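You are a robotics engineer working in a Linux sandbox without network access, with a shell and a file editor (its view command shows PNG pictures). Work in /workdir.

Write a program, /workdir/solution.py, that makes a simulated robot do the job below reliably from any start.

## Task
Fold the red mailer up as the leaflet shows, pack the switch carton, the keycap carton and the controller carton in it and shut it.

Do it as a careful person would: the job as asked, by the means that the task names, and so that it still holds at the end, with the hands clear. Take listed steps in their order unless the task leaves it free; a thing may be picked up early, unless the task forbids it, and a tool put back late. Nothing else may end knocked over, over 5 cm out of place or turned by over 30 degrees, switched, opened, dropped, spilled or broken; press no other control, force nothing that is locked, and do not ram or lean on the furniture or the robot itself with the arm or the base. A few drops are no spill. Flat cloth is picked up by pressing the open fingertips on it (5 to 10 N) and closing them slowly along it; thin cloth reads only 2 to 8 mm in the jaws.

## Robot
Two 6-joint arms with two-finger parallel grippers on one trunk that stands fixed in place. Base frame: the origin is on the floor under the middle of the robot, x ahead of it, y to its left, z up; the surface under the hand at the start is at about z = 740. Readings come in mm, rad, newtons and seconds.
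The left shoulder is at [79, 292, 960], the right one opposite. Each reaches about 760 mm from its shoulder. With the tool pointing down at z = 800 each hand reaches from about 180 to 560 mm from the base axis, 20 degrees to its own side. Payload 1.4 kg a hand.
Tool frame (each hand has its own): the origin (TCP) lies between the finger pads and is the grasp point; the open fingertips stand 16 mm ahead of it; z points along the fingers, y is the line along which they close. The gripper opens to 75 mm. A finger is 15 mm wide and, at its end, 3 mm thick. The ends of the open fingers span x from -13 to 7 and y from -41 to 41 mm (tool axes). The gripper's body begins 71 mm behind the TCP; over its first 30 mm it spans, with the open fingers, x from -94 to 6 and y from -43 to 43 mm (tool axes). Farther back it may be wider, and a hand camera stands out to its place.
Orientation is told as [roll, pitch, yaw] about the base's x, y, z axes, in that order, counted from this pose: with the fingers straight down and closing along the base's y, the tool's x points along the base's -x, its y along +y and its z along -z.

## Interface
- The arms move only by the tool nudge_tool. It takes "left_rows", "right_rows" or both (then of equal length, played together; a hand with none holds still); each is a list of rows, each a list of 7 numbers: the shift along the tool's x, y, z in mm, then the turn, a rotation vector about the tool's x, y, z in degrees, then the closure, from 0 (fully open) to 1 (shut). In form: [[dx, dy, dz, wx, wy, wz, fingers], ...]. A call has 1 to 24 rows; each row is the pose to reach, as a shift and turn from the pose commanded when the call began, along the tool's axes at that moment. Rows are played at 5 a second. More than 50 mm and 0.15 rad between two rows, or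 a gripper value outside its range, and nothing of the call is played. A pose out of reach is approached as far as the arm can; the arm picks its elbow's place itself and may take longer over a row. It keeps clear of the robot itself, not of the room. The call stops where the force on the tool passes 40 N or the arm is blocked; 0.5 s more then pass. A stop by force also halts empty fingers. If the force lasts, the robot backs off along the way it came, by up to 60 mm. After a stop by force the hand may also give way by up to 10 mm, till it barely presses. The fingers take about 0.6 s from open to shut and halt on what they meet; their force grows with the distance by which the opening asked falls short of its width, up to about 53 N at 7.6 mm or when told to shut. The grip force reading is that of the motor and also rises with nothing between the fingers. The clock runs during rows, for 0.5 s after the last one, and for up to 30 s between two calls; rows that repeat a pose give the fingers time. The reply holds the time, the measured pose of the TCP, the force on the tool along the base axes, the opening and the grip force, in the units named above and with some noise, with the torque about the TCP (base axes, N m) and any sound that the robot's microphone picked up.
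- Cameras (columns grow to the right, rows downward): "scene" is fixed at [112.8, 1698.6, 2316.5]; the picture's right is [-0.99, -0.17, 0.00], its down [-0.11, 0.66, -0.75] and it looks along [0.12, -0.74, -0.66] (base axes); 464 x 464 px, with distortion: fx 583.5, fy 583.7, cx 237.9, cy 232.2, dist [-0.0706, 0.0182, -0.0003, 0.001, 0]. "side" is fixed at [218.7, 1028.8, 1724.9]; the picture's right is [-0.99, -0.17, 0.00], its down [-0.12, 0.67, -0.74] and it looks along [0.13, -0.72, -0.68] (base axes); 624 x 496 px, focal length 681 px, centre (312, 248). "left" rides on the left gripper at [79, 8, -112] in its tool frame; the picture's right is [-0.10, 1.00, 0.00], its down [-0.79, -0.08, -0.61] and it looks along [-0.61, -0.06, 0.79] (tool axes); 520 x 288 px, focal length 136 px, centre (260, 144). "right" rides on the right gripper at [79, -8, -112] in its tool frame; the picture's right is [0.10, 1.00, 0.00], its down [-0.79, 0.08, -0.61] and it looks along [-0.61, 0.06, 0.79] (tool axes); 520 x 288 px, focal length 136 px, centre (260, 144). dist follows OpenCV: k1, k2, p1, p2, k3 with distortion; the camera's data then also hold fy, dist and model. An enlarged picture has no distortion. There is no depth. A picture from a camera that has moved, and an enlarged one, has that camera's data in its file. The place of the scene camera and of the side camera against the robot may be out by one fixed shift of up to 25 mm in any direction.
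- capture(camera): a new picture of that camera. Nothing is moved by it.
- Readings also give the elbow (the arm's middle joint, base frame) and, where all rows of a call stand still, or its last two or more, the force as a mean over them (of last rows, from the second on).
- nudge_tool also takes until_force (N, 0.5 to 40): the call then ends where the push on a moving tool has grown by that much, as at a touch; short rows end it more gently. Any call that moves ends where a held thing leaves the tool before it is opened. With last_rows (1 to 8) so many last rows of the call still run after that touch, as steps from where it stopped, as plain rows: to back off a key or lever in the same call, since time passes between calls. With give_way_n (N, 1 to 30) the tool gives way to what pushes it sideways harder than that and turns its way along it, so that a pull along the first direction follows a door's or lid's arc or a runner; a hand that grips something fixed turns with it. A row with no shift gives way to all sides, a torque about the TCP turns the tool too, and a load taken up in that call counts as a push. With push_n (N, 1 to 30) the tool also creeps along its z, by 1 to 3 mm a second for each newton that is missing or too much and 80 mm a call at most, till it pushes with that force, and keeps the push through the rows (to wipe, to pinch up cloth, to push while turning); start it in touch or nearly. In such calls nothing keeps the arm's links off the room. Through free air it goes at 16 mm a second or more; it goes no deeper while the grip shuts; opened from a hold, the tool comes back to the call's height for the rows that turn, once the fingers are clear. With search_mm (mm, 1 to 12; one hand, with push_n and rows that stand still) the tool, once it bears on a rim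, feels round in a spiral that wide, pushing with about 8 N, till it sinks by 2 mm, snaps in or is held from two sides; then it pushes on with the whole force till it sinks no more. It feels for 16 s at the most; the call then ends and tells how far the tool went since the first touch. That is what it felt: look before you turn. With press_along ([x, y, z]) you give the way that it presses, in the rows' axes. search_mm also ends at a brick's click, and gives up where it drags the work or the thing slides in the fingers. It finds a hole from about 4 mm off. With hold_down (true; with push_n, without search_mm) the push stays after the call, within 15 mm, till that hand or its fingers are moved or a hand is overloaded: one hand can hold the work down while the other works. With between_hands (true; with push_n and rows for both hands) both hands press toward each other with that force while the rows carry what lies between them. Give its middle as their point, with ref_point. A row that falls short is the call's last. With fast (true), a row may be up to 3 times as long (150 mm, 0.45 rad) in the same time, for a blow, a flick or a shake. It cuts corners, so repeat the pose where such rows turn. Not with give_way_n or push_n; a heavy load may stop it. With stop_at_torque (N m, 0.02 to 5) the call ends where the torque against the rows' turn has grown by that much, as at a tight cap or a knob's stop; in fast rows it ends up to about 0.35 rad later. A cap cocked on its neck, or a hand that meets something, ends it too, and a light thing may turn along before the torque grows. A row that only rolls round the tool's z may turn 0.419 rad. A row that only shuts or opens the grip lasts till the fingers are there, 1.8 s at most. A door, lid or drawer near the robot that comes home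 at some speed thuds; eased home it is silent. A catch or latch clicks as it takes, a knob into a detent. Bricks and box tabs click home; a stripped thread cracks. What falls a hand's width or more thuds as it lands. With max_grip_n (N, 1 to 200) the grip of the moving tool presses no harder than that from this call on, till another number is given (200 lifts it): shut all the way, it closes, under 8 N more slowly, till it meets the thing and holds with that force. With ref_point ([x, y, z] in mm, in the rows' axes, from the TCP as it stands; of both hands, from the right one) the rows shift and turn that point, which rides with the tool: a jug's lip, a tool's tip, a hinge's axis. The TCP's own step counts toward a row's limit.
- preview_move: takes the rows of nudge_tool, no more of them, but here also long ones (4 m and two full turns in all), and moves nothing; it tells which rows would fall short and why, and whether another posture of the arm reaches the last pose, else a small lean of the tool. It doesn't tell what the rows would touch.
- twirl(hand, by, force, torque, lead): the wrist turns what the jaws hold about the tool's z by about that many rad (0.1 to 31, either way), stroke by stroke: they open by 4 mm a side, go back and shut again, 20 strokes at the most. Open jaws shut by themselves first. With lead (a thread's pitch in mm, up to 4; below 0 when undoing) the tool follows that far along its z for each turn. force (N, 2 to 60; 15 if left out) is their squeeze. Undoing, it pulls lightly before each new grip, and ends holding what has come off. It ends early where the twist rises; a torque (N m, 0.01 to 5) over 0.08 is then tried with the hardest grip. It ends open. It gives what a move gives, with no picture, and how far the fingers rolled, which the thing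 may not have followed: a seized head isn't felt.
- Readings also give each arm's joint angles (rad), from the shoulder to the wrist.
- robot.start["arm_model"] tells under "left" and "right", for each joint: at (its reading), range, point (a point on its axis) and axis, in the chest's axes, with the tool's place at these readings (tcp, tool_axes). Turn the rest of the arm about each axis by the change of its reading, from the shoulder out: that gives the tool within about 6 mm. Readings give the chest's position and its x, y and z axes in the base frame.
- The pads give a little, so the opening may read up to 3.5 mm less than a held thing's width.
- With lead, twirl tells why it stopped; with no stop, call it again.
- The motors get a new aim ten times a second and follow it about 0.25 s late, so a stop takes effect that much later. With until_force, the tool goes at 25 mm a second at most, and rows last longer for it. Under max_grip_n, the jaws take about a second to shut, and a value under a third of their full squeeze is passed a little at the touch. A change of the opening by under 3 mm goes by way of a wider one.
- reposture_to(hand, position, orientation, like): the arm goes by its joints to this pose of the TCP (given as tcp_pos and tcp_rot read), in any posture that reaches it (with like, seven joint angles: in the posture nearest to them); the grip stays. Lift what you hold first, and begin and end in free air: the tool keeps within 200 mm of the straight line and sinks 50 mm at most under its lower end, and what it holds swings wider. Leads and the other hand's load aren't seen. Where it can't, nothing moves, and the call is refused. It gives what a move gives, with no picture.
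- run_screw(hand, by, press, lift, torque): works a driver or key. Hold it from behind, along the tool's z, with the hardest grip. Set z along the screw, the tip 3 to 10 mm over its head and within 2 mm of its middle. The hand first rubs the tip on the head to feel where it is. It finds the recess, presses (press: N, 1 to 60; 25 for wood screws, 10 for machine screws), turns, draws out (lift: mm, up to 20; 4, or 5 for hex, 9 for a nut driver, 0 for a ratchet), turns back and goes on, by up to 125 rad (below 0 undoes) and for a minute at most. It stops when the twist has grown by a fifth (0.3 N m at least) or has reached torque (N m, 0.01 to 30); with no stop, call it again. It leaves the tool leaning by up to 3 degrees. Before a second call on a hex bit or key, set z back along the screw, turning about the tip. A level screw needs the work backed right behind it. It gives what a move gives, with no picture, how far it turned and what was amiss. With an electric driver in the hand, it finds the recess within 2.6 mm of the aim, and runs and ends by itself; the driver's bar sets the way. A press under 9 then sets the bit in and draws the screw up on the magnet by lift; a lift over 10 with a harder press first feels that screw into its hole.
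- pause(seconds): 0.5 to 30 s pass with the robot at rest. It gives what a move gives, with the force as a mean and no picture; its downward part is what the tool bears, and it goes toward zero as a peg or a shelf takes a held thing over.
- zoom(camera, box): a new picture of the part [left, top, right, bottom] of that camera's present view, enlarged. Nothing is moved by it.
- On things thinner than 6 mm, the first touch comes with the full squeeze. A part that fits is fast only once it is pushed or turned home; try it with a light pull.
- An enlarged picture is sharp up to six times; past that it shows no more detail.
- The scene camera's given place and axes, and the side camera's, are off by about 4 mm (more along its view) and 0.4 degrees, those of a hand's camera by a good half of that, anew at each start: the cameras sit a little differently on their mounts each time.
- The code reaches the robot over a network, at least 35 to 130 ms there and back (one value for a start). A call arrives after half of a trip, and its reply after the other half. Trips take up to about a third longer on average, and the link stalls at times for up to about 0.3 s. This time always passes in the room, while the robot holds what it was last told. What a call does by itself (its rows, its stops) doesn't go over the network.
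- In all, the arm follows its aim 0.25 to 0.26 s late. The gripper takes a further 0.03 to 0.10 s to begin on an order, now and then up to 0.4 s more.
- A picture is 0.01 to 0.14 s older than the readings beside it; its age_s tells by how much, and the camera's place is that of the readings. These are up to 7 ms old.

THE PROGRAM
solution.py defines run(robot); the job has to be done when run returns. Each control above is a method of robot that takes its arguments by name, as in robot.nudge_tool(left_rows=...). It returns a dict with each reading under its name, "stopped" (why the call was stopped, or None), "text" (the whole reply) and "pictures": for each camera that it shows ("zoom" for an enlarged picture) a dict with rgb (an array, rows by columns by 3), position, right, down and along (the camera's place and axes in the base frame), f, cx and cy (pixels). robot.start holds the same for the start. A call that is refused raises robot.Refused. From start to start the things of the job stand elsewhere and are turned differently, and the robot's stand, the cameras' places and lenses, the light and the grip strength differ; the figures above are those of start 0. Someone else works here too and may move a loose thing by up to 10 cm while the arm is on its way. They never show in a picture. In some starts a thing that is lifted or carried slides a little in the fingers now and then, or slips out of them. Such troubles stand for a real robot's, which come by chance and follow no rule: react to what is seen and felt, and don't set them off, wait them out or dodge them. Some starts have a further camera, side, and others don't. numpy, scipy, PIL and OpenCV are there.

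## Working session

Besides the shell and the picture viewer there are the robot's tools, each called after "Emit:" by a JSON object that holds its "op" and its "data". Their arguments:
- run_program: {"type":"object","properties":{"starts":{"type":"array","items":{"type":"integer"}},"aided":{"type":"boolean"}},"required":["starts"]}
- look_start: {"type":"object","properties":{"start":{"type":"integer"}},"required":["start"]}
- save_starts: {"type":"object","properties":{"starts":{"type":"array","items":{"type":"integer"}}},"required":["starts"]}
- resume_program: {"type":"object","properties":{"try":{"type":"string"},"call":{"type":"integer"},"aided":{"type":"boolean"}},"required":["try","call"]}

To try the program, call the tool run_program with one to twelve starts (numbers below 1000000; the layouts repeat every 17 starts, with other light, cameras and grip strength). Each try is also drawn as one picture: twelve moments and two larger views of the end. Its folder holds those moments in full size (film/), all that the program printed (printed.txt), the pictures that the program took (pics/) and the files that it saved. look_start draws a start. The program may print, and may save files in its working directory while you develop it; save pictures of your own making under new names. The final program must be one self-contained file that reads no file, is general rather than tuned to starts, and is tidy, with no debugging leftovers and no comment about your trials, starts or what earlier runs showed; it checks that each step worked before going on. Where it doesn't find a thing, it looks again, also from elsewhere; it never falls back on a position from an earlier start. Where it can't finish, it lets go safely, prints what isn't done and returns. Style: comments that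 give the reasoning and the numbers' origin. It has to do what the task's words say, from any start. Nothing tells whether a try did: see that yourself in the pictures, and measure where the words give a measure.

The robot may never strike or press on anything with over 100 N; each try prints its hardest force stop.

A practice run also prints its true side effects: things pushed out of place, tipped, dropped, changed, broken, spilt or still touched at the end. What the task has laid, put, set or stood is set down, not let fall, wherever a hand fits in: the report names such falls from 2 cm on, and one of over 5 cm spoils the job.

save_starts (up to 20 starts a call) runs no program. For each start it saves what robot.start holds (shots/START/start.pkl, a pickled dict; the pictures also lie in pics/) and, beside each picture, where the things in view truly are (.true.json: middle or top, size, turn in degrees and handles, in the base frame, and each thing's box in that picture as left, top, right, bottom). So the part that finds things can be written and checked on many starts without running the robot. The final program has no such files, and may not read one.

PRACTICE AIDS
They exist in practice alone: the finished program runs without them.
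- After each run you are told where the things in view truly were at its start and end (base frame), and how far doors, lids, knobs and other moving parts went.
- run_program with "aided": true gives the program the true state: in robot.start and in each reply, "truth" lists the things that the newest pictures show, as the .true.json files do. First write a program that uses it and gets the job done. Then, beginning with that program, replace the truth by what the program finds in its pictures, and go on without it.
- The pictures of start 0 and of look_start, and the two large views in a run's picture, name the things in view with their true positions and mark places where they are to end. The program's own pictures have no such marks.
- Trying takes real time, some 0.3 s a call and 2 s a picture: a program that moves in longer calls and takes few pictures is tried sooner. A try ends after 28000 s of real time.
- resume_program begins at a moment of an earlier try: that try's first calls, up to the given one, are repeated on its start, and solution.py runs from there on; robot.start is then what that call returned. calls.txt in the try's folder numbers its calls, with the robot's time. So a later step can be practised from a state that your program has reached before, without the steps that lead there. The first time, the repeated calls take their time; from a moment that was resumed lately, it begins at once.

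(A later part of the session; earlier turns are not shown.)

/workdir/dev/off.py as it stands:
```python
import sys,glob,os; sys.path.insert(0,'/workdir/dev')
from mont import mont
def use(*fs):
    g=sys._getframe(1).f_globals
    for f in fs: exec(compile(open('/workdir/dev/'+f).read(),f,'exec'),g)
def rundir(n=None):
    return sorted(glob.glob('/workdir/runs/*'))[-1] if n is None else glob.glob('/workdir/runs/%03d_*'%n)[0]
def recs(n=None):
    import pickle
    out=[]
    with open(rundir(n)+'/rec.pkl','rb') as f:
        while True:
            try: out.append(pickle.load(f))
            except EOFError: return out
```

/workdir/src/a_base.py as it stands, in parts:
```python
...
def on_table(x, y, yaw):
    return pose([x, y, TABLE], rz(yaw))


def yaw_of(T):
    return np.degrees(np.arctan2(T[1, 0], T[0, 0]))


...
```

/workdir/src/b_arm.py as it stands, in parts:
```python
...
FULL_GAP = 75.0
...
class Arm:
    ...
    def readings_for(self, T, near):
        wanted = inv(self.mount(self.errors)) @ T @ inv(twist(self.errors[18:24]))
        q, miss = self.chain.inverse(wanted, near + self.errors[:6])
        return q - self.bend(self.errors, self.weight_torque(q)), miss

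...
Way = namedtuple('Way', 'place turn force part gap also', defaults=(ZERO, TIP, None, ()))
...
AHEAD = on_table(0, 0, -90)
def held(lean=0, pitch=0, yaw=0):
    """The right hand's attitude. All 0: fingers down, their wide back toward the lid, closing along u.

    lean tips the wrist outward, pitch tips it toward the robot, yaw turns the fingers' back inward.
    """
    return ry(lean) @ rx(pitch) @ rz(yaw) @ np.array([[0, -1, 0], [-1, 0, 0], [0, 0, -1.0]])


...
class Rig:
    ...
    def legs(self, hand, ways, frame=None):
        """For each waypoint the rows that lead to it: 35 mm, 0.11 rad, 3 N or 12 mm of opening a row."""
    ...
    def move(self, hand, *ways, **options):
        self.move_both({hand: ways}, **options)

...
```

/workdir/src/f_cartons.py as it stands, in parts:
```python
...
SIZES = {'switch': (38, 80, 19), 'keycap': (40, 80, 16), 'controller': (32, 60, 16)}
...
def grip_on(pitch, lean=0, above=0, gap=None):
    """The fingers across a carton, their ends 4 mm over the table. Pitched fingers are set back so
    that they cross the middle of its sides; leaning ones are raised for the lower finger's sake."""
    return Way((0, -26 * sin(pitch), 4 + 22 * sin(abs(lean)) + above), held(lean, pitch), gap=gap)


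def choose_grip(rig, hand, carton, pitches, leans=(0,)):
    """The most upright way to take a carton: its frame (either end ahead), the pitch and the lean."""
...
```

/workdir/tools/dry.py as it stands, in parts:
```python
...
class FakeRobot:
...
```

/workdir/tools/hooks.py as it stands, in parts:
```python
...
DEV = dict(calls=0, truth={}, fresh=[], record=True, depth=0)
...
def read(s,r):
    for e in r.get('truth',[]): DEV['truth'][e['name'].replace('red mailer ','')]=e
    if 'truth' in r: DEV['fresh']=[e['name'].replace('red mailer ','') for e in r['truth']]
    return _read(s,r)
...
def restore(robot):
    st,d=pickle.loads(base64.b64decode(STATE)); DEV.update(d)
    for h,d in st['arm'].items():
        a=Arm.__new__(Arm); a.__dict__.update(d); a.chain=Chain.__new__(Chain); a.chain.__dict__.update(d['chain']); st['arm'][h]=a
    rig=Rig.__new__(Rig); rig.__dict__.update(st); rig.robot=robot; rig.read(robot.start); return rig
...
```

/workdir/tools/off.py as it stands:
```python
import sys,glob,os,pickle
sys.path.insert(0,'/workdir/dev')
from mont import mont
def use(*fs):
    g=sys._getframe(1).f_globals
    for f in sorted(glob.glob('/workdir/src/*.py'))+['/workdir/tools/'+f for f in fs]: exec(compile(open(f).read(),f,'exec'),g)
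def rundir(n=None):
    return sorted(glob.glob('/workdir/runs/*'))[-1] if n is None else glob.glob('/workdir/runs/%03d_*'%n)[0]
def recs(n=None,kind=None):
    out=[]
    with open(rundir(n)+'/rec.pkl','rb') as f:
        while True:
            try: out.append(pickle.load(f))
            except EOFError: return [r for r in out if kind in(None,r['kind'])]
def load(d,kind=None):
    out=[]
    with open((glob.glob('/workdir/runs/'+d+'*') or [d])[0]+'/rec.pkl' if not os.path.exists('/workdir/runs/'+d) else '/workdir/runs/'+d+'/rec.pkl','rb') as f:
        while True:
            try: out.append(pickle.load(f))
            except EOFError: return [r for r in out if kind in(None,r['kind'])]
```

View /workdir/pics/m.png

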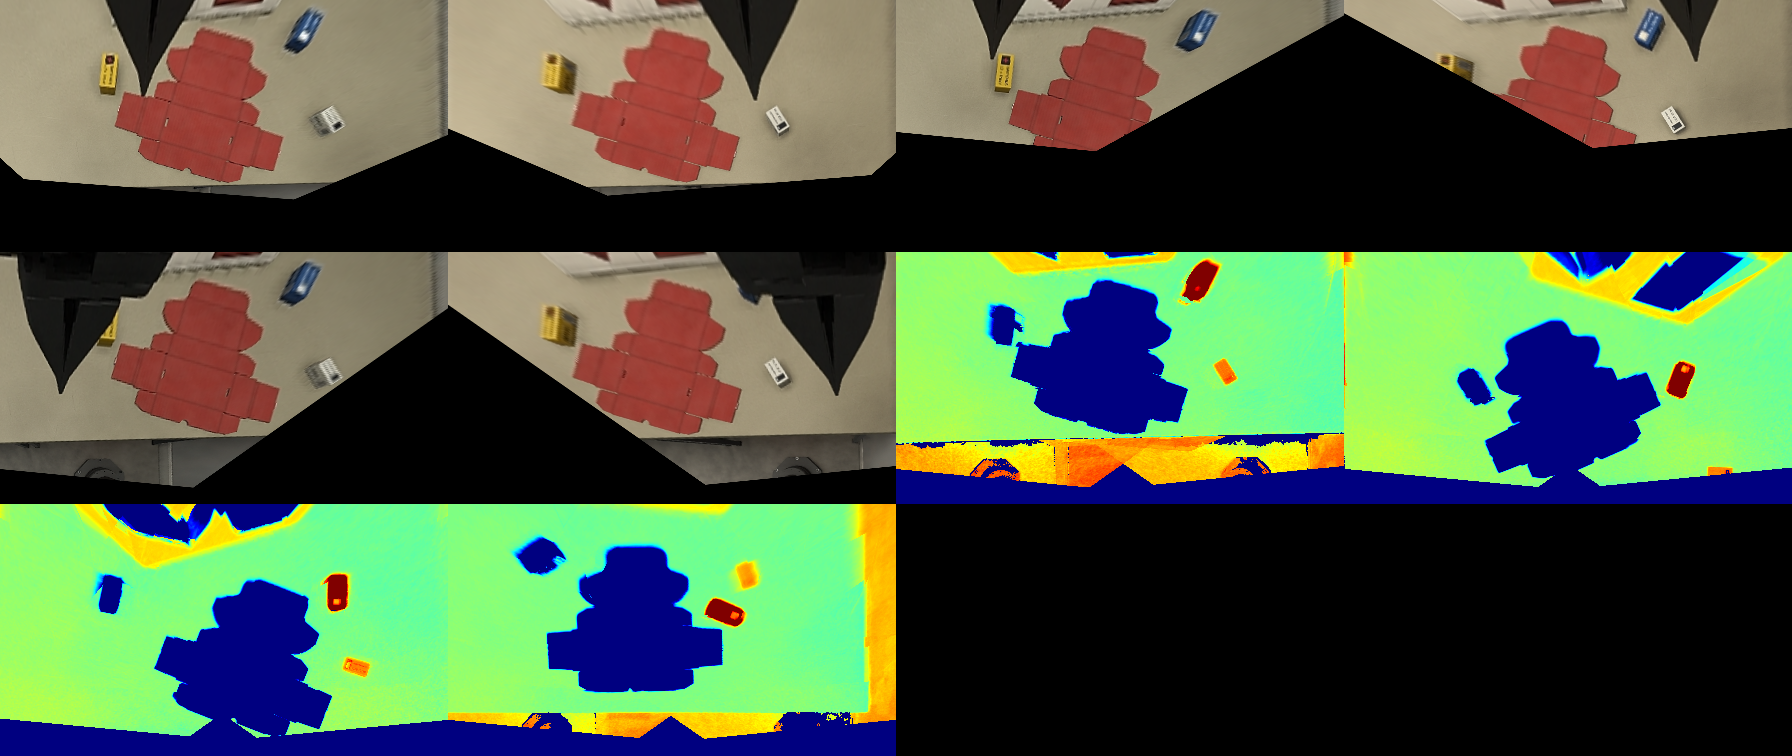

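```bash
cd /workdir; for f in e22 e23 e24 e25 e26 e27; do echo "--- $f"; cat dev/$f.py; done; grep -n "def axes" -A3 dev/kin.py; for n in 057 058 059 060; do echo == $n; sed -n '/^def run/,/^_run/p' runs/${n}_start3/solution.py | cut -c1-250; done; cut -c1-220 runs/060_start3/log.txt | head -50
```

```text
--- e22
def run(robot):
    g=restore(robot)
    fold_front(g); looks(g,front=8,back=5,lid=3); g.save('front')
    fold_back(g); looks(g,front=8,back=8,lid=5,wingR=8); g.save('walls')
    for h in('right','left'):
        fold_ears(g,h); s=h[0].upper(); looks(g,front=8,back=8,lid=3,**{'fear'+s:10,'bear'+s:10})
    g.save('ears')
--- e23
PIN=((34,-5,3),held(30,17,90))
def rep(g,h,tag): g.zoom(h,[160,60,360,200]); st(g,h,tag)
def square(g,h):
    R=held(35,20,90)
    def F(th,M):
        t=np.radians(th); er=np.array([0,-np.cos(t),np.sin(t)]); et=np.array([0,np.sin(t),np.cos(t)])
        return (HINGE+[50,0,0]+44*er-1.5*et,R,M/44*et,(1,-2.2,16))
    both(g,h,[((100,-100,90),R),F(58,0)],pin_down(*PIN,20))
    go(g,h,F(75,40),F(85,110),F(92,130)); peek(g); st(g,h,'front')
    def P(b,T,out=0):
        t=np.radians(b); R=rx(np.interp(b,[75,110,140],[-5,12,22]))@held(62,0,90)
        return (on_panel(g,'lid',(92,172,-2.5),back=b,lid=g.fold['lid']+T*2.5)+[out,0,0],R,T*np.array([0,-np.sin(t),np.cos(t)]),(1,0,16))
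    go(g,h,F(70,0),((120,-100,80),R),((230,20,110),held(50,5,80)),P(62,0,65),P(62,0),P(75,.4),P(85,.9),P(93,1)); show(g,0,back=90); peek(g); st(g,h,'back')
    go(g,h,P(72,0),P(72,0,65),((230,0,110),held(25,5,50))); g.fold.update(front=82,back=82); peek(g); st(g,h,'squared')
def lift_side(g,h):
    R=held(-8,0,0); c=(1,2.4,14); v=-20
    def E(z,N,D=0):
        p=np.array([93+np.sqrt(121**2-z*z),v,2+z]); d=unit((p-[93,0,1.5])*[1,0,1])
        return (p,R,-N*d+min(1.1,z/35)*np.array([-d[2],0,d[0]])-[0,0,D],c)
    for k in range(4):
        go(g,h,((228,v,50),R),*land((220,v,0),R,1,pt=c,top=20),E(0,2,2),E(0,5,2))
        go(g,h,E(0,5,1),*[E(z,5) for z in(0,1.5,4,8,16,24)]); st(g,h,'caught')
        if np.linalg.norm(g.err(h))<14: break
    go(g,h,*[E(z,N) for z,N in((34,4.5),(45,4.5),(58,4),(70,3.3),(82,2.5),(92,1.5),(100,1))]); rep(g,h,'50')
    go(g,h,((225,-22,85),held(20,8,0)),((240,-8,25),held(55,26,0)),((225,-8,12),held(55,26,0))); rep(g,h,'off')
def roll_side(g,h):
    s=h[0].upper(); v=-8; R=held(55,26,0)
    def A(th,r=44):
        t=np.radians(th); n=np.array([-np.sin(t),0,np.cos(t)]); return (np.array([93+r*np.cos(t),v,1.5+r*np.sin(t)])-3.5*n,R,2*n-.7*np.array([n[2],0,-n[0]]))
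    go(g,h,((200,v,14),R),((180,v,30),R,(-.7,0,.5)),((155,v,36),R,(-1,0,.3)),A(50),A(65),A(80),A(88)); show(g,0,**{'outer'+s:90}); pass
    def J(U,L,Fu):
        U=np.array([U[0],v,U[1]]); L=np.array([L[0],v,L[1]]); d=U-L; w=np.linalg.norm(d); Fl=max(0,(90+np.cross(U-[93,0,1.5],Fu)[1])/L[2])
        return (U,held(np.degrees(np.arctan2(d[2],-d[0])),26,0),Fu,(1,w/2,16),((-Fl,0,0),(1,-w/2,16)),w)
    def K(phi,zl,r=42):
        t=np.radians(phi); n=np.array([-np.cos(t),0,-np.sin(t)]); top=np.array([np.interp(phi,[0,90,180],[93,86,86]),np.interp(phi,[0,90,180],[66,60,60])])
        return J(top+r*np.array([-np.sin(t),np.cos(t)])-np.interp(phi,[45,150],[3.5,1.5])*n[::2],(95,zl),2.6*n)
    go(g,h,J((96,102),(130,50),(-1,0,0)),J((80,101),(113,48),(-1.5,0,-.5)),K(45,42)); pass
    go(g,h,K(70,42),K(90,42)); pass
    go(g,h,K(110,40),K(130,32)); pass
    pass
    R=held(0,26,0); p=(82,v+6,13)
    go(g,h,K(150,25),(p,R,(-1,0,-4),TIP,25),(p,R,(-1,0,-1.5),TIP,25)); rep(g,h,'low')
    p=(89.6,v+6,14)
    go(g,h,*[(p,R)]*5,grip=1,max_grip_n=20); rep(g,h,'shut'); log(g.r[h+'_gripper_width'],g.r[h+'_grip_force'])
    for D,lean in((10,0),(20,-4),(24,-8),(0,0)):
        go(g,h,(p,held(lean,26,0),(0,0,-D))); rep(g,h,D); log(g.r[h+'_gripper_width'],g.r[h+'_grip_force'])
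    go(g,h,(p,R),grip=.65,max_grip_n=200); rep(g,h,'open'); go(g,h,((89.6,v-22,80),R)); g.fold.update({k+s:90 for k in('outer','top','inner')})
    g.arm[h].grip=1
def seat(g,h):
    R=held(10,14,90); p=np.array([89.5,-6,62.])
    go(g,h,((100,-30,105),R),*land(p,R,4,pt=TIP,top=22),(p,R,(0,0,-8)),(p,R,(0,0,-8))); rep(g,h,8)
    go(g,h,(p,R),((89,-12,80),R),((130,-50,110),R)); rep(g,h,'off')
def run(robot):
    g=restore(robot); g.fold.update(front=83,back=82); go(g,'left',*pin_down(*PIN,20)); seat(g,'right'); go(g,'left',*pin_up(*PIN)); looks(g,front=3,back=8); g.save('seatedR')
    h='left'; go(g,'right',*pin_down(*PIN,20)); lift_side(g,h); g.save('liftedL'); roll_side(g,h); seat(g,h); go(g,'right',*pin_up(*PIN)); looks(g,front=3,back=8); peek(g); g.save('sides')
--- e24
def run(robot):
    g=restore(robot); g.fold.update(front=78,back=70); h='right'; pin=((34,-5,3),held(30,17,90))
    both(g,h,[((230,-40,90),held(0,0,0))],pin_down(*pin,20))
    for lean,pitch,yaw,N,D,ramp in [(l,p,y,N,D,r) for l,p,y in((-8,0,0),(0,0,0),(-15,0,0),(-8,12,0),(-18,0,-80)) for N,D,r in((4.5,1,0),(4.5,1,1),(7,1,0),(7,2.5,1),(4.5,2.5,0))]:
        R=held(lean,pitch,yaw); c=(1+pitch/4,2.4,14) if yaw==0 else (6,0,14); v=-20
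        def E(z,N,D=0):
            p=np.array([214-z*z/220,v,2+z]); d=unit((p-[93,0,1.5])*[1,0,1])
            return (p,R,-N*d+min(1.1,z/35)*np.array([-d[2],0,d[0]])-[0,0,D],c)
        go(g,h,*land((220,v,0),R,1,pt=c,top=16),E(0,2,D),E(0,N,D)); out=[loc(g,h),felt(g,h)]
        go(g,h,*([E(z,N) for z in(0,0,4,8,16,24)] if ramp==0 else [E(0,N,D*k) for k in(.7,.4,.1)]+[E(z,N) for z in(.5,1.2,2,3,4.5,6.5,9,13,18,24)]))
        log(lean,pitch,yaw,N,D,ramp,*out,g.B[:3,:3].T@g.err(h),'OK' if np.linalg.norm(g.err(h))<14 else 'SLIP')
        go(g,h,E(18,0),((228,v,25),R))
--- e25
def rep(g,tag,h='right'): g.zoom('side',[150,100,500,400]); st(g,h,tag)
def fold_back(g,h='right'):
    pin=((142,5,3),held(35,0,0)); b0=g.fold['back']; c=(1,0,16)
    def P(b,T,out=0):
        t=np.radians(b); R=rx(np.interp(b,[75,110,140],[-5,12,22]))@held(62,0,90)
        p=on_panel(g,'lid',(92,172,-2.5),back=b,lid=g.fold['lid']+T*2.5)
        return (p+[out,0,0],R,T*np.array([0,-np.sin(t),np.cos(t)]),c)
    both(g,h,[((230,20,130),held(45,5,60)),P(b0-6,0,65),P(b0-6,0)],pin_down(*pin,18))
    for t in(3,8,30):
        go(g,h,*[P(b,2.6*(b-b0)/(140-b0)) for b in np.linspace(b0,142,8)]); g.call('pause',seconds=t); rep(g,'at140')
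        go(g,h,*[P(b,max(0,(b-82)/25)) for b in(130,115,100,85,72)]); rep(g,'rest %d'%t)
    g.call('pause',seconds=20); rep(g,'later')
    go(g,h,P(72,0,65),((230,0,150),held(25,5,50))); g.fold['back']=82
    go(g,OTHER[h],*pin_up(*pin))
def fold_ears(g,h):
    pin=((25,12,3),held(25,17,90)); R=held(40,0,-62); s='R' if h=='right' else 'L'
    for k,(wall,sv) in enumerate((('b',1),('f',-1))):
        def P(a,F,r=34,z=13):
            t=np.radians(a); n=np.array([np.sin(t),sv*np.cos(t),0])
            return (np.array([90+r*np.cos(t),sv*(53-r*np.sin(t)),z])+n*5,held(40,np.interp(a,[40,120],[0,18]) if sv>0 else 0,-62),-F*n)
        way=[((185,sv*40,90),R),((160,sv*70,35),R),P(-18,0,38)]
        if k==0: both(g,h,way,pin_down(*pin,19))
        else: go(g,h,*way)
        rep(g,'start'+wall)
        go(g,h,*[P(a,2.2) for a in(10,30,50,70,90)]); rep(g,'90')
        go(g,h,*[P(a,2.2) for a in(110,125,141)]); rep(g,'141')
        g.call('pause',seconds=4)
        go(g,h,*[P(a,F) for a,F in((125,1.4),(105,.6),(85,0),(60,0))],((150,sv*25,30),R)); g.fold[wall+'ear'+s]=80; rep(g,'off')
    both(g,h,[((185,-30,100),R)],pin_up(*pin))
def run(robot):
    g=restore(robot); g.fold['front']=78; rep(g,'start')
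    fold_back(g); home(g); rep(g,'home'); fold_ears(g,'right'); rep(g,'end')
--- e26
GRAB=(np.array([55,-54,38.]),held(30,4,90))
def grab_front(g,o):
    p,R=GRAB
    go(g,o,(p+[35,-8,75],R,O,TIP,34),(p+[10,-2,28],R),(p,R)); go(g,o,*[(p,R)]*4,grip=1,max_grip_n=30); st(g,o,'grab',g.r[o+'_gripper_width'])
def release_front(g,o):
    p,R=GRAB
    go(g,o,(p,R),(p,R,O,TIP,30),(p+[10,-2,28],R),(p+[35,-8,75],R),max_grip_n=200); g.arm[o].grip=1
def under_flap(g,h):
    p,R=GRAB; T=pose([150,0,5])@pose(O,ry(7))@pose([-150,0,0]); S=held(55,26,0); v=-8
    both(g,h,[((255,v,50),S),((245,v,15),S)],[(apply(T,p),T[:3,:3]@R)]); peek(g,(0,0,40),230); st(g,h,'tilted')
    go(g,h,((195,v,9),S))
    both(g,h,[((190,v,20),S)],[(p+[0,0,3],R),(p,R,(0,0,-3)),(p+[0,1,0],held(30,0,90),(0,0,-14))]); peek(g,(0,0,40),230); st(g,h,'down')
def run(robot):
    g=restore(robot); h='left'; grab_front(g,'right'); under_flap(g,h); g.save('liftedL'); roll_side(g,h); seat(g,h); release_front(g,'right'); looks(g,front=3,back=8); peek(g); g.save('sides')
--- e27
def run(robot):
    g=restore(robot); h='left'; pin=((90,-20,62),held(22,12,0))
    def V(a,t,up=0,more=0,M=170):
        r=np.interp(t,[55,118],[40,33]); r1=np.interp(t,[50,110],[25,31])
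        p,R,_,pt,w=vee(g,a,t,0,0,r=r,r1=r1,u=5,lean=np.interp(t/2-a,[-30,10],[58,40]),more=more)
        N2=163*np.clip((t-52)/41,0,1)/r; e=np.radians(t-a); b=np.radians(a); N1=max(0,M-N2*(r+99.6*np.cos(np.radians(t))))/(99.6-r1)
        return (p+[0,0,up],R,(0,N2*np.sin(e)-N1*np.sin(b),-N2*np.cos(e)-N1*np.cos(b)),pt,w)
    def S(a,pitch,w,N,up=0):
        b=np.radians(a); return (on_panel(g,'lid',(5,209.6-31,0),lid=90-a)+[0,0,up],rx(pitch)@held(40,0,90),(0,-N*np.sin(b),-N*np.cos(b)),(4,-w/2,16),w)
    go(g,h,V(45,55,5,-20,0),V(45,55,2,M=60),V(45,55,M=100),V(45,65),V(45,80),V(45,95),V(45,107),V(45,118)); rp(g,118); g.save('vee')
    go(g,h,V(40,118,M=260),V(35,118,M=260),V(31,118,M=260)); rp(g,31)
    go(g,h,V(27,116,M=260),V(22,112,M=260)); rp(g,22); g.save('in')
    go(g,h,S(21,20,48,4),S(19,5,60,5)); rp(g,'open')
    go(g,h,S(10,3,60,7),S(0,0,60,8),S(-2,0,60,9)); rp(g,'shut'); g.call('pause',seconds=3)
    go(g,h,S(0,0,60,0),S(0,0,60,0,15),S(0,0,60,0,50)); go(g,'right',*pin_up(*pin)); home(g); rp(g,'free'); g.call('pause',seconds=10); rp(g,'free')
20:def axes(z,y):
21-    z=unit(z); y=unit(np.asarray(y,float)-z*np.dot(y,z)); return np.c_[np.cross(y,z),y,z]
22-JOINTS=[0,1,3,4,5,6]
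23-class Chain:
== 057
def run(robot):
    g=restore(robot); g.fold.update(front=83,back=82); seat(g,'right'); home(g); g.save('seatedR')
    h='left'; go(g,'right',*pin_down(*PIN,20)); lift_side(g,h); roll_side(g,h); seat(g,h); looks(g,front=3,back=8); peek(g); g.save('sides')
_run=run
def run(robot):
    import traceback
    try: _run(robot)
    except Exception as e: log('EXC',repr(e)[:200],[f.lineno for f in traceback.extract_tb(e.__traceback__)])
STATE='gASVUjkAAAAAAAB9lCiMBXRydXRolH2UKIwKcmVkIG1haWxlcpR9lCiMBG5hbWWUjApyZWQgbWFpbGVylIwGY2VudHJllF2UKEdAeqAAAAAAAEc/8AAAAAAAAEdAhygAAAAAAGWMBHNpemWUXZQoR0BnQAAAAAAAR0BZwAAAAAAAR0AIAAAAAAAAZYwDeWF3lEfAVsAAAAAAAIwEdGlsdJRLAIwKZm9vdF90b3BfepRdlChHQIc
== 058
def run(robot):
    g=restore(robot); g.fold.update(front=83,back=82); go(g,'left',*pin_down(*PIN,20)); seat(g,'right'); go(g,'left',*pin_up(*PIN)); looks(g,front=3,back=8); g.save('seatedR')
    h='left'; go(g,'right',*pin_down(*PIN,20)); lift_side(g,h); g.save('liftedL'); roll_side(g,h); seat(g,h); go(g,'right',*pin_up(*PIN)); looks(g,front=3,back=8); peek(g); g.save('sides')
_run=run
def run(robot):
    import traceback
    try: _run(robot)
    except Exception as e: log('EXC',repr(e)[:200],[f.lineno for f in traceback.extract_tb(e.__traceback__)])
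STATE='gASVUjkAAAAAAAB9lCiMBXRydXRolH2UKIwKcmVkIG1haWxlcpR9lCiMBG5hbWWUjApyZWQgbWFpbGVylIwGY2VudHJllF2UKEdAeqAAAAAAAEc/8AAAAAAAAEdAhygAAAAAAGWMBHNpemWUXZQoR0BnQAAAAAAAR0BZwAAAAAAAR0AIAAAAAAAAZYwDeWF3lEfAVsAAAAAAAIwEdGlsdJRLAIwKZm9vdF90b3BfepRdlChHQIc
== 059
def run(robot):
    g=restore(robot); h='left'; go(g,'right',*pin_down(*PIN,20)); tab_lift(g,h); g.save('liftedL')
_run=run
def run(robot):
    import traceback
    try: _run(robot)
    except Exception as e: log('EXC',repr(e)[:200],[f.lineno for f in traceback.extract_tb(e.__traceback__)])
STATE='gASVhDkAAAAAAAB9lCiMBXRydXRolH2UKIwKcmVkIG1haWxlcpR9lCiMBG5hbWWUjApyZWQgbWFpbGVylIwGY2VudHJllF2UKEdAeqAAAAAAAEcAAAAAAAAAAEdAhygAAAAAAGWMBHNpemWUXZQoR0BnQAAAAAAAR0BZwAAAAAAAR0AIAAAAAAAAZYwDeWF3lEfAVsAAAAAAAIwEdGlsdJRLAIwKZm9vdF90b3BfepRdlChHQIc
== 060
def run(robot):
    g=restore(robot); h='left'; grab_front(g,'right'); under_flap(g,h); g.save('liftedL'); roll_side(g,h); seat(g,h); release_front(g,'right'); looks(g,front=3,back=8); peek(g); g.save('sides')
_run=run
def run(robot):
    import traceback
    try: _run(robot)
    except Exception as e: log('EXC',repr(e)[:200],[f.lineno for f in traceback.extract_tb(e.__traceback__)])
STATE='gASVhDkAAAAAAAB9lCiMBXRydXRolH2UKIwKcmVkIG1haWxlcpR9lCiMBG5hbWWUjApyZWQgbWFpbGVylIwGY2VudHJllF2UKEdAeqAAAAAAAEcAAAAAAAAAAEdAhygAAAAAAGWMBHNpemWUXZQoR0BnQAAAAAAAR0BZwAAAAAAAR0AIAAAAAAAAZYwDeWF3lEfAVsAAAAAAAIwEdGlsdJRLAIwKZm9vdF90b3BfepRdlChHQIc
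grab 3.0 [55.9, -54.4, 36.0] F [0.3, -0.4, 1.2] back=82.5 front=86.6 fearL=89.2 lid=0.7 innerR=98.6 wingR=8.4 outerR=89.5 topR=80.6 | 431 -2 742 y-93 t0
tilted [245.9, -8.7, 14.3] F [-0.5, 0.3, -0.1] back=82.5 front=86.5 lid=0.7 fearR=89.4 innerR=98.6 wingR=8.4 outerR=89.5 topR=80.6 | 428 -5 762 y-93 t7
down [190.5, -9.5, 18.5] F [-0.4, 0.6, -0.0] back=82.5 front=90.3 bearL=84.6 fearL=89.2 innerL=5.1 outerL=9.7 topL=5.7 fearR=89.5 innerR=98.6 outerR=89.6 topR=80.6 | 428 -6 741 y-93 t0
== saved liftedL call 214 t 463.5
low [72.3, -3.7, 14.2] F [0.3, 0.7, -1.8] back=83.3 front=90.9 bearL=89.5 fearL=89.5 innerL=73.7 outerL=89.8 topL=89.1 bearR=89.4 innerR=98.6 outerR=89.6 topR=80.6 | 429 -10 741 y-93 t0
shut [80.2, -3.5, 13.9] F [1.5, 0.1, 0.7] front=91.0 bearL=89.5 fearL=89.5 innerL=108.9 outerL=89.9 topL=71.2 bearR=89.4 innerR=98.6 outerR=89.6 topR=80.6 | 429 -10 742 y-93 t0
9.4 22.5
10 [80.7, -5.3, 12.9] F [1.3, 0.2, -9.3] front=91.0 bearL=89.5 fearL=89.5 innerL=108.8 outerL=89.9 topL=71.3 bearR=89.4 innerR=98.6 outerR=89.6 topR=80.5 | 429 -10 741 y-93 t0
9.2 21.7
20 [80.0, -8.8, 11.6] F [1.3, 0.9, -19.7] front=91.0 bearL=89.9 fearL=89.8 innerL=104.8 outerL=90.4 topL=75.5 bearR=89.4 innerR=98.6 outerR=89.6 topR=80.5 | 429 -10 741 y-93 t0
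9.2 21.9
  !! None ['heard: click']
24 [79.0, -9.2, 11.3] F [1.5, 1.0, -23.5] back=83.3 front=91.0 bearL=90.0 fearL=89.9 innerL=100.4 outerL=90.4 topL=80.0 bearR=89.4 innerR=98.6 outerR=89.6 topR=80.5 | 429 -10 741 y-93 t0
9.6 25.1
0 [80.6, -3.2, 13.5] F [1.2, 0.0, 0.7] back=83.3 front=91.0 bearL=89.4 fearL=89.5 innerL=100.3 outerL=89.7 topL=80.1 bearR=89.4 innerR=98.6 outerR=89.6 topR=80.5 | 429 -10 741 y-93 t0
8.9 21.7
open [85.4, -4.5, 13.0] F [0.7, -0.0, 0.6] front=91.0 bearL=89.4 fearL=89.5 innerL=99.5 outerL=89.6 topL=79.6 bearR=89.4 innerR=98.6 outerR=89.6 topR=80.5 | 429 -9 742 y-93 t0
8 [91.7, -11.7, 57.6] F [-0.0, 0.2, -7.0] back=83.3 front=91.0 bearL=89.5 fearL=89.5 innerL=100.6 outerL=89.9 topL=78.6 innerR=98.6 outerR=89.6 topR=80.5 | 428 -8 741 y-92 t0
off [128.8, -48.6, 110.5] F [0.1, -0.2, 0.1] back=83.3 front=91.0 fearL=89.5 innerL=100.6 outerL=89.6 topL=78.6 bearR=89.4 innerR=98.6 outerR=89.6 topR=80.5 | 428 -8 742 y-92 t0
look l [433.1, -7.4] -92.19 {'front': 85, 'back': 83} 239 0.62 0.24 T: bearL=89.4 fearL=89.5 innerL=100.6 outerL=89.6 topL=78.6 bearR=89.4 innerR=98.6 wingR=8.3 outerR=89.6 topR=80.5 | 427 -7 741 y-93 t0
look r [432.0, -5.3] -93.31 {'front': 86, 'back': 83} 198 0.49 0.28 T: bearL=89.4 fearL=89.5 innerL=100.6 outerL=89.6 topL=78.6 bearR=89.4 innerR=98.6 wingR=8.3 outerR=89.6 topR=80.5 | 427 -7 741 y-93 t0
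== saved sides call 242 t 497.8
```

```bash
cd /workdir/tools; cat > t9.py <<'EOF'
from dry import *
STATE=base64.b64encode(open('/workdir/runs/072_start2/st_cal.pkl','rb').read()); r=FakeRobot(); r.start=pickle.load(open('/workdir/shots/2/start.pkl','rb')); rig=restore(r); rig.reply=dict(rig.reply)
rng=np.random.default_rng(1)
for k in SIZES:
    e=DEV['truth'][k+' carton']; c=on_table(*(e['centre'][:2]+rng.uniform(-8,8,2)),e['yaw']-90+rng.uniform(-3,3)); h='left' if c[1,3]>0 else 'right'
    f,p,l=choose_grip(rig,h,c,(0,12,25,37),(0,7,-7,13,-13)); print(k,yaw_of(f),p,l)
    rig.move(h,grip_on(p,l,60,FULL_GAP),frame=f); print(np.degrees(rig.arm[h].q_aim).round())
    q=rig.arm[h].q_aim
    for row in rig.legs(h,[Way((330,400,120),held(0,10,0))],AHEAD)[0]:
        q,m=rig.arm[h].readings_for(row.pose,q); print('  ',np.degrees(q).round(),round(m,1))
EOF
python3 t9.py
```

```text
Traceback (most recent call last):
  File "/workdir/tools/t9.py", line 2, in <module>
    STATE=base64.b64encode(open('/workdir/runs/072_start2/st_cal.pkl','rb').read()); r=FakeRobot(); r.start=pickle.load(open('/workdir/shots/2/start.pkl','rb')); rig=restore(r); rig.reply=dict(rig.reply)
                                                                                                                                                                      ~~~~~~~^^^
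  File "/workdir/tools/hooks.py", line 46, in restore
    st,d=pickle.loads(base64.b64decode(STATE)); DEV.update(d)
                                       ^^^^^
NameError: name 'STATE' is not defined
```

```bash
cd /workdir/tools; cat >> dry.py <<'EOF'
def state(path,n=3):
    global STATE
    STATE=base64.b64encode(open('/workdir/runs/'+path,'rb').read()); r=FakeRobot(); r.start=pickle.load(open('/workdir/shots/%d/start.pkl'%n,'rb')); r.start={'text':''}; rig=restore(r); rig.reply={'t':0}; return rig
EOF
sed -i "2s/.*/rig=state('072_start2\/st_cal.pkl')/" t9.py; python3 t9.py
```

```text
switch -99.1350423236822 12 0
[ 3. 62. 46. 58. 87. -7.]
   [ 2. 52. 62. 52. 88. -6.] 0.0
   [ 1. 45. 74. 48. 88. -5.] 0.0
   [ 0. 38. 84. 46. 88. -5.] 0.0
   [-1. 31. 92. 44. 88. -5.] 0.0
   [-2. 25. 99. 44. 88. -4.] 0.0
   [ -4.  18. 106.  44.  88.  -5.] 0.0
keycap -118.46004130616454 37 0
[ 11.  82.  13.  59. 114.  37.]
   [ 10. 118.   1.  92. 111.  34.] 388.7
   [  8. 118.   1.  92. 108.  30.] 373.9
   [  7. 118.   1.  92. 105.  26.] 360.4
   [  5. 118.   1.  92. 102.  22.] 348.5
   [  3. 118.   1.  92.  99.  18.] 338.7
   [  2. 118.   1.  92.  97.  13.] 331.1
   [ -1. 118.   1.  92.  95.   9.] 326.1
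   [ -3. 118.   1.  92.  93.   4.] 323.9
   [ -5. 118.   1.  92.  92.  -1.] 324.7
controller -58.702437873961635 0 0
   UNREACHABLE right 0 [ 656. -217.  804.]Traceback (most recent call last):
  File "/workdir/tools/t9.py", line 7, in <module>
    rig.move(h,grip_on(p,l,60,FULL_GAP),frame=f); print(np.degrees(rig.arm[h].q_aim).round())
    ~~~~~~~~^^^^^^^^^^^^^^^^^^^^^^^^^^^^^^^^^^^^
  File "/workdir/src/b_arm.py", line 198, in move
    self.move_both({hand: ways}, **options)
    ~~~~~~~~~~~~~~^^^^^^^^^^^^^^^^^^^^^^^^^
  File "/workdir/src/b_arm.py", line 210, in move_both
    self.play({hand: sum(legs[hand], []) for hand in legs}, **options)
    ~~~~~~~~~^^^^^^^^^^^^^^^^^^^^^^^^^^^^^^^^^^^^^^^^^^^^^^^^^^^^^^^^^
  File "/workdir/tools/dry.py", line 37, in play
    try: a.plan(row.pose,row.load)
         ~~~~~~^^^^^^^^^^^^^^^^^^^
  File "/workdir/src/b_arm.py", line 110, in plan
    raise Trouble('a pose is out of reach')
dry.Trouble: a pose is out of reach
```

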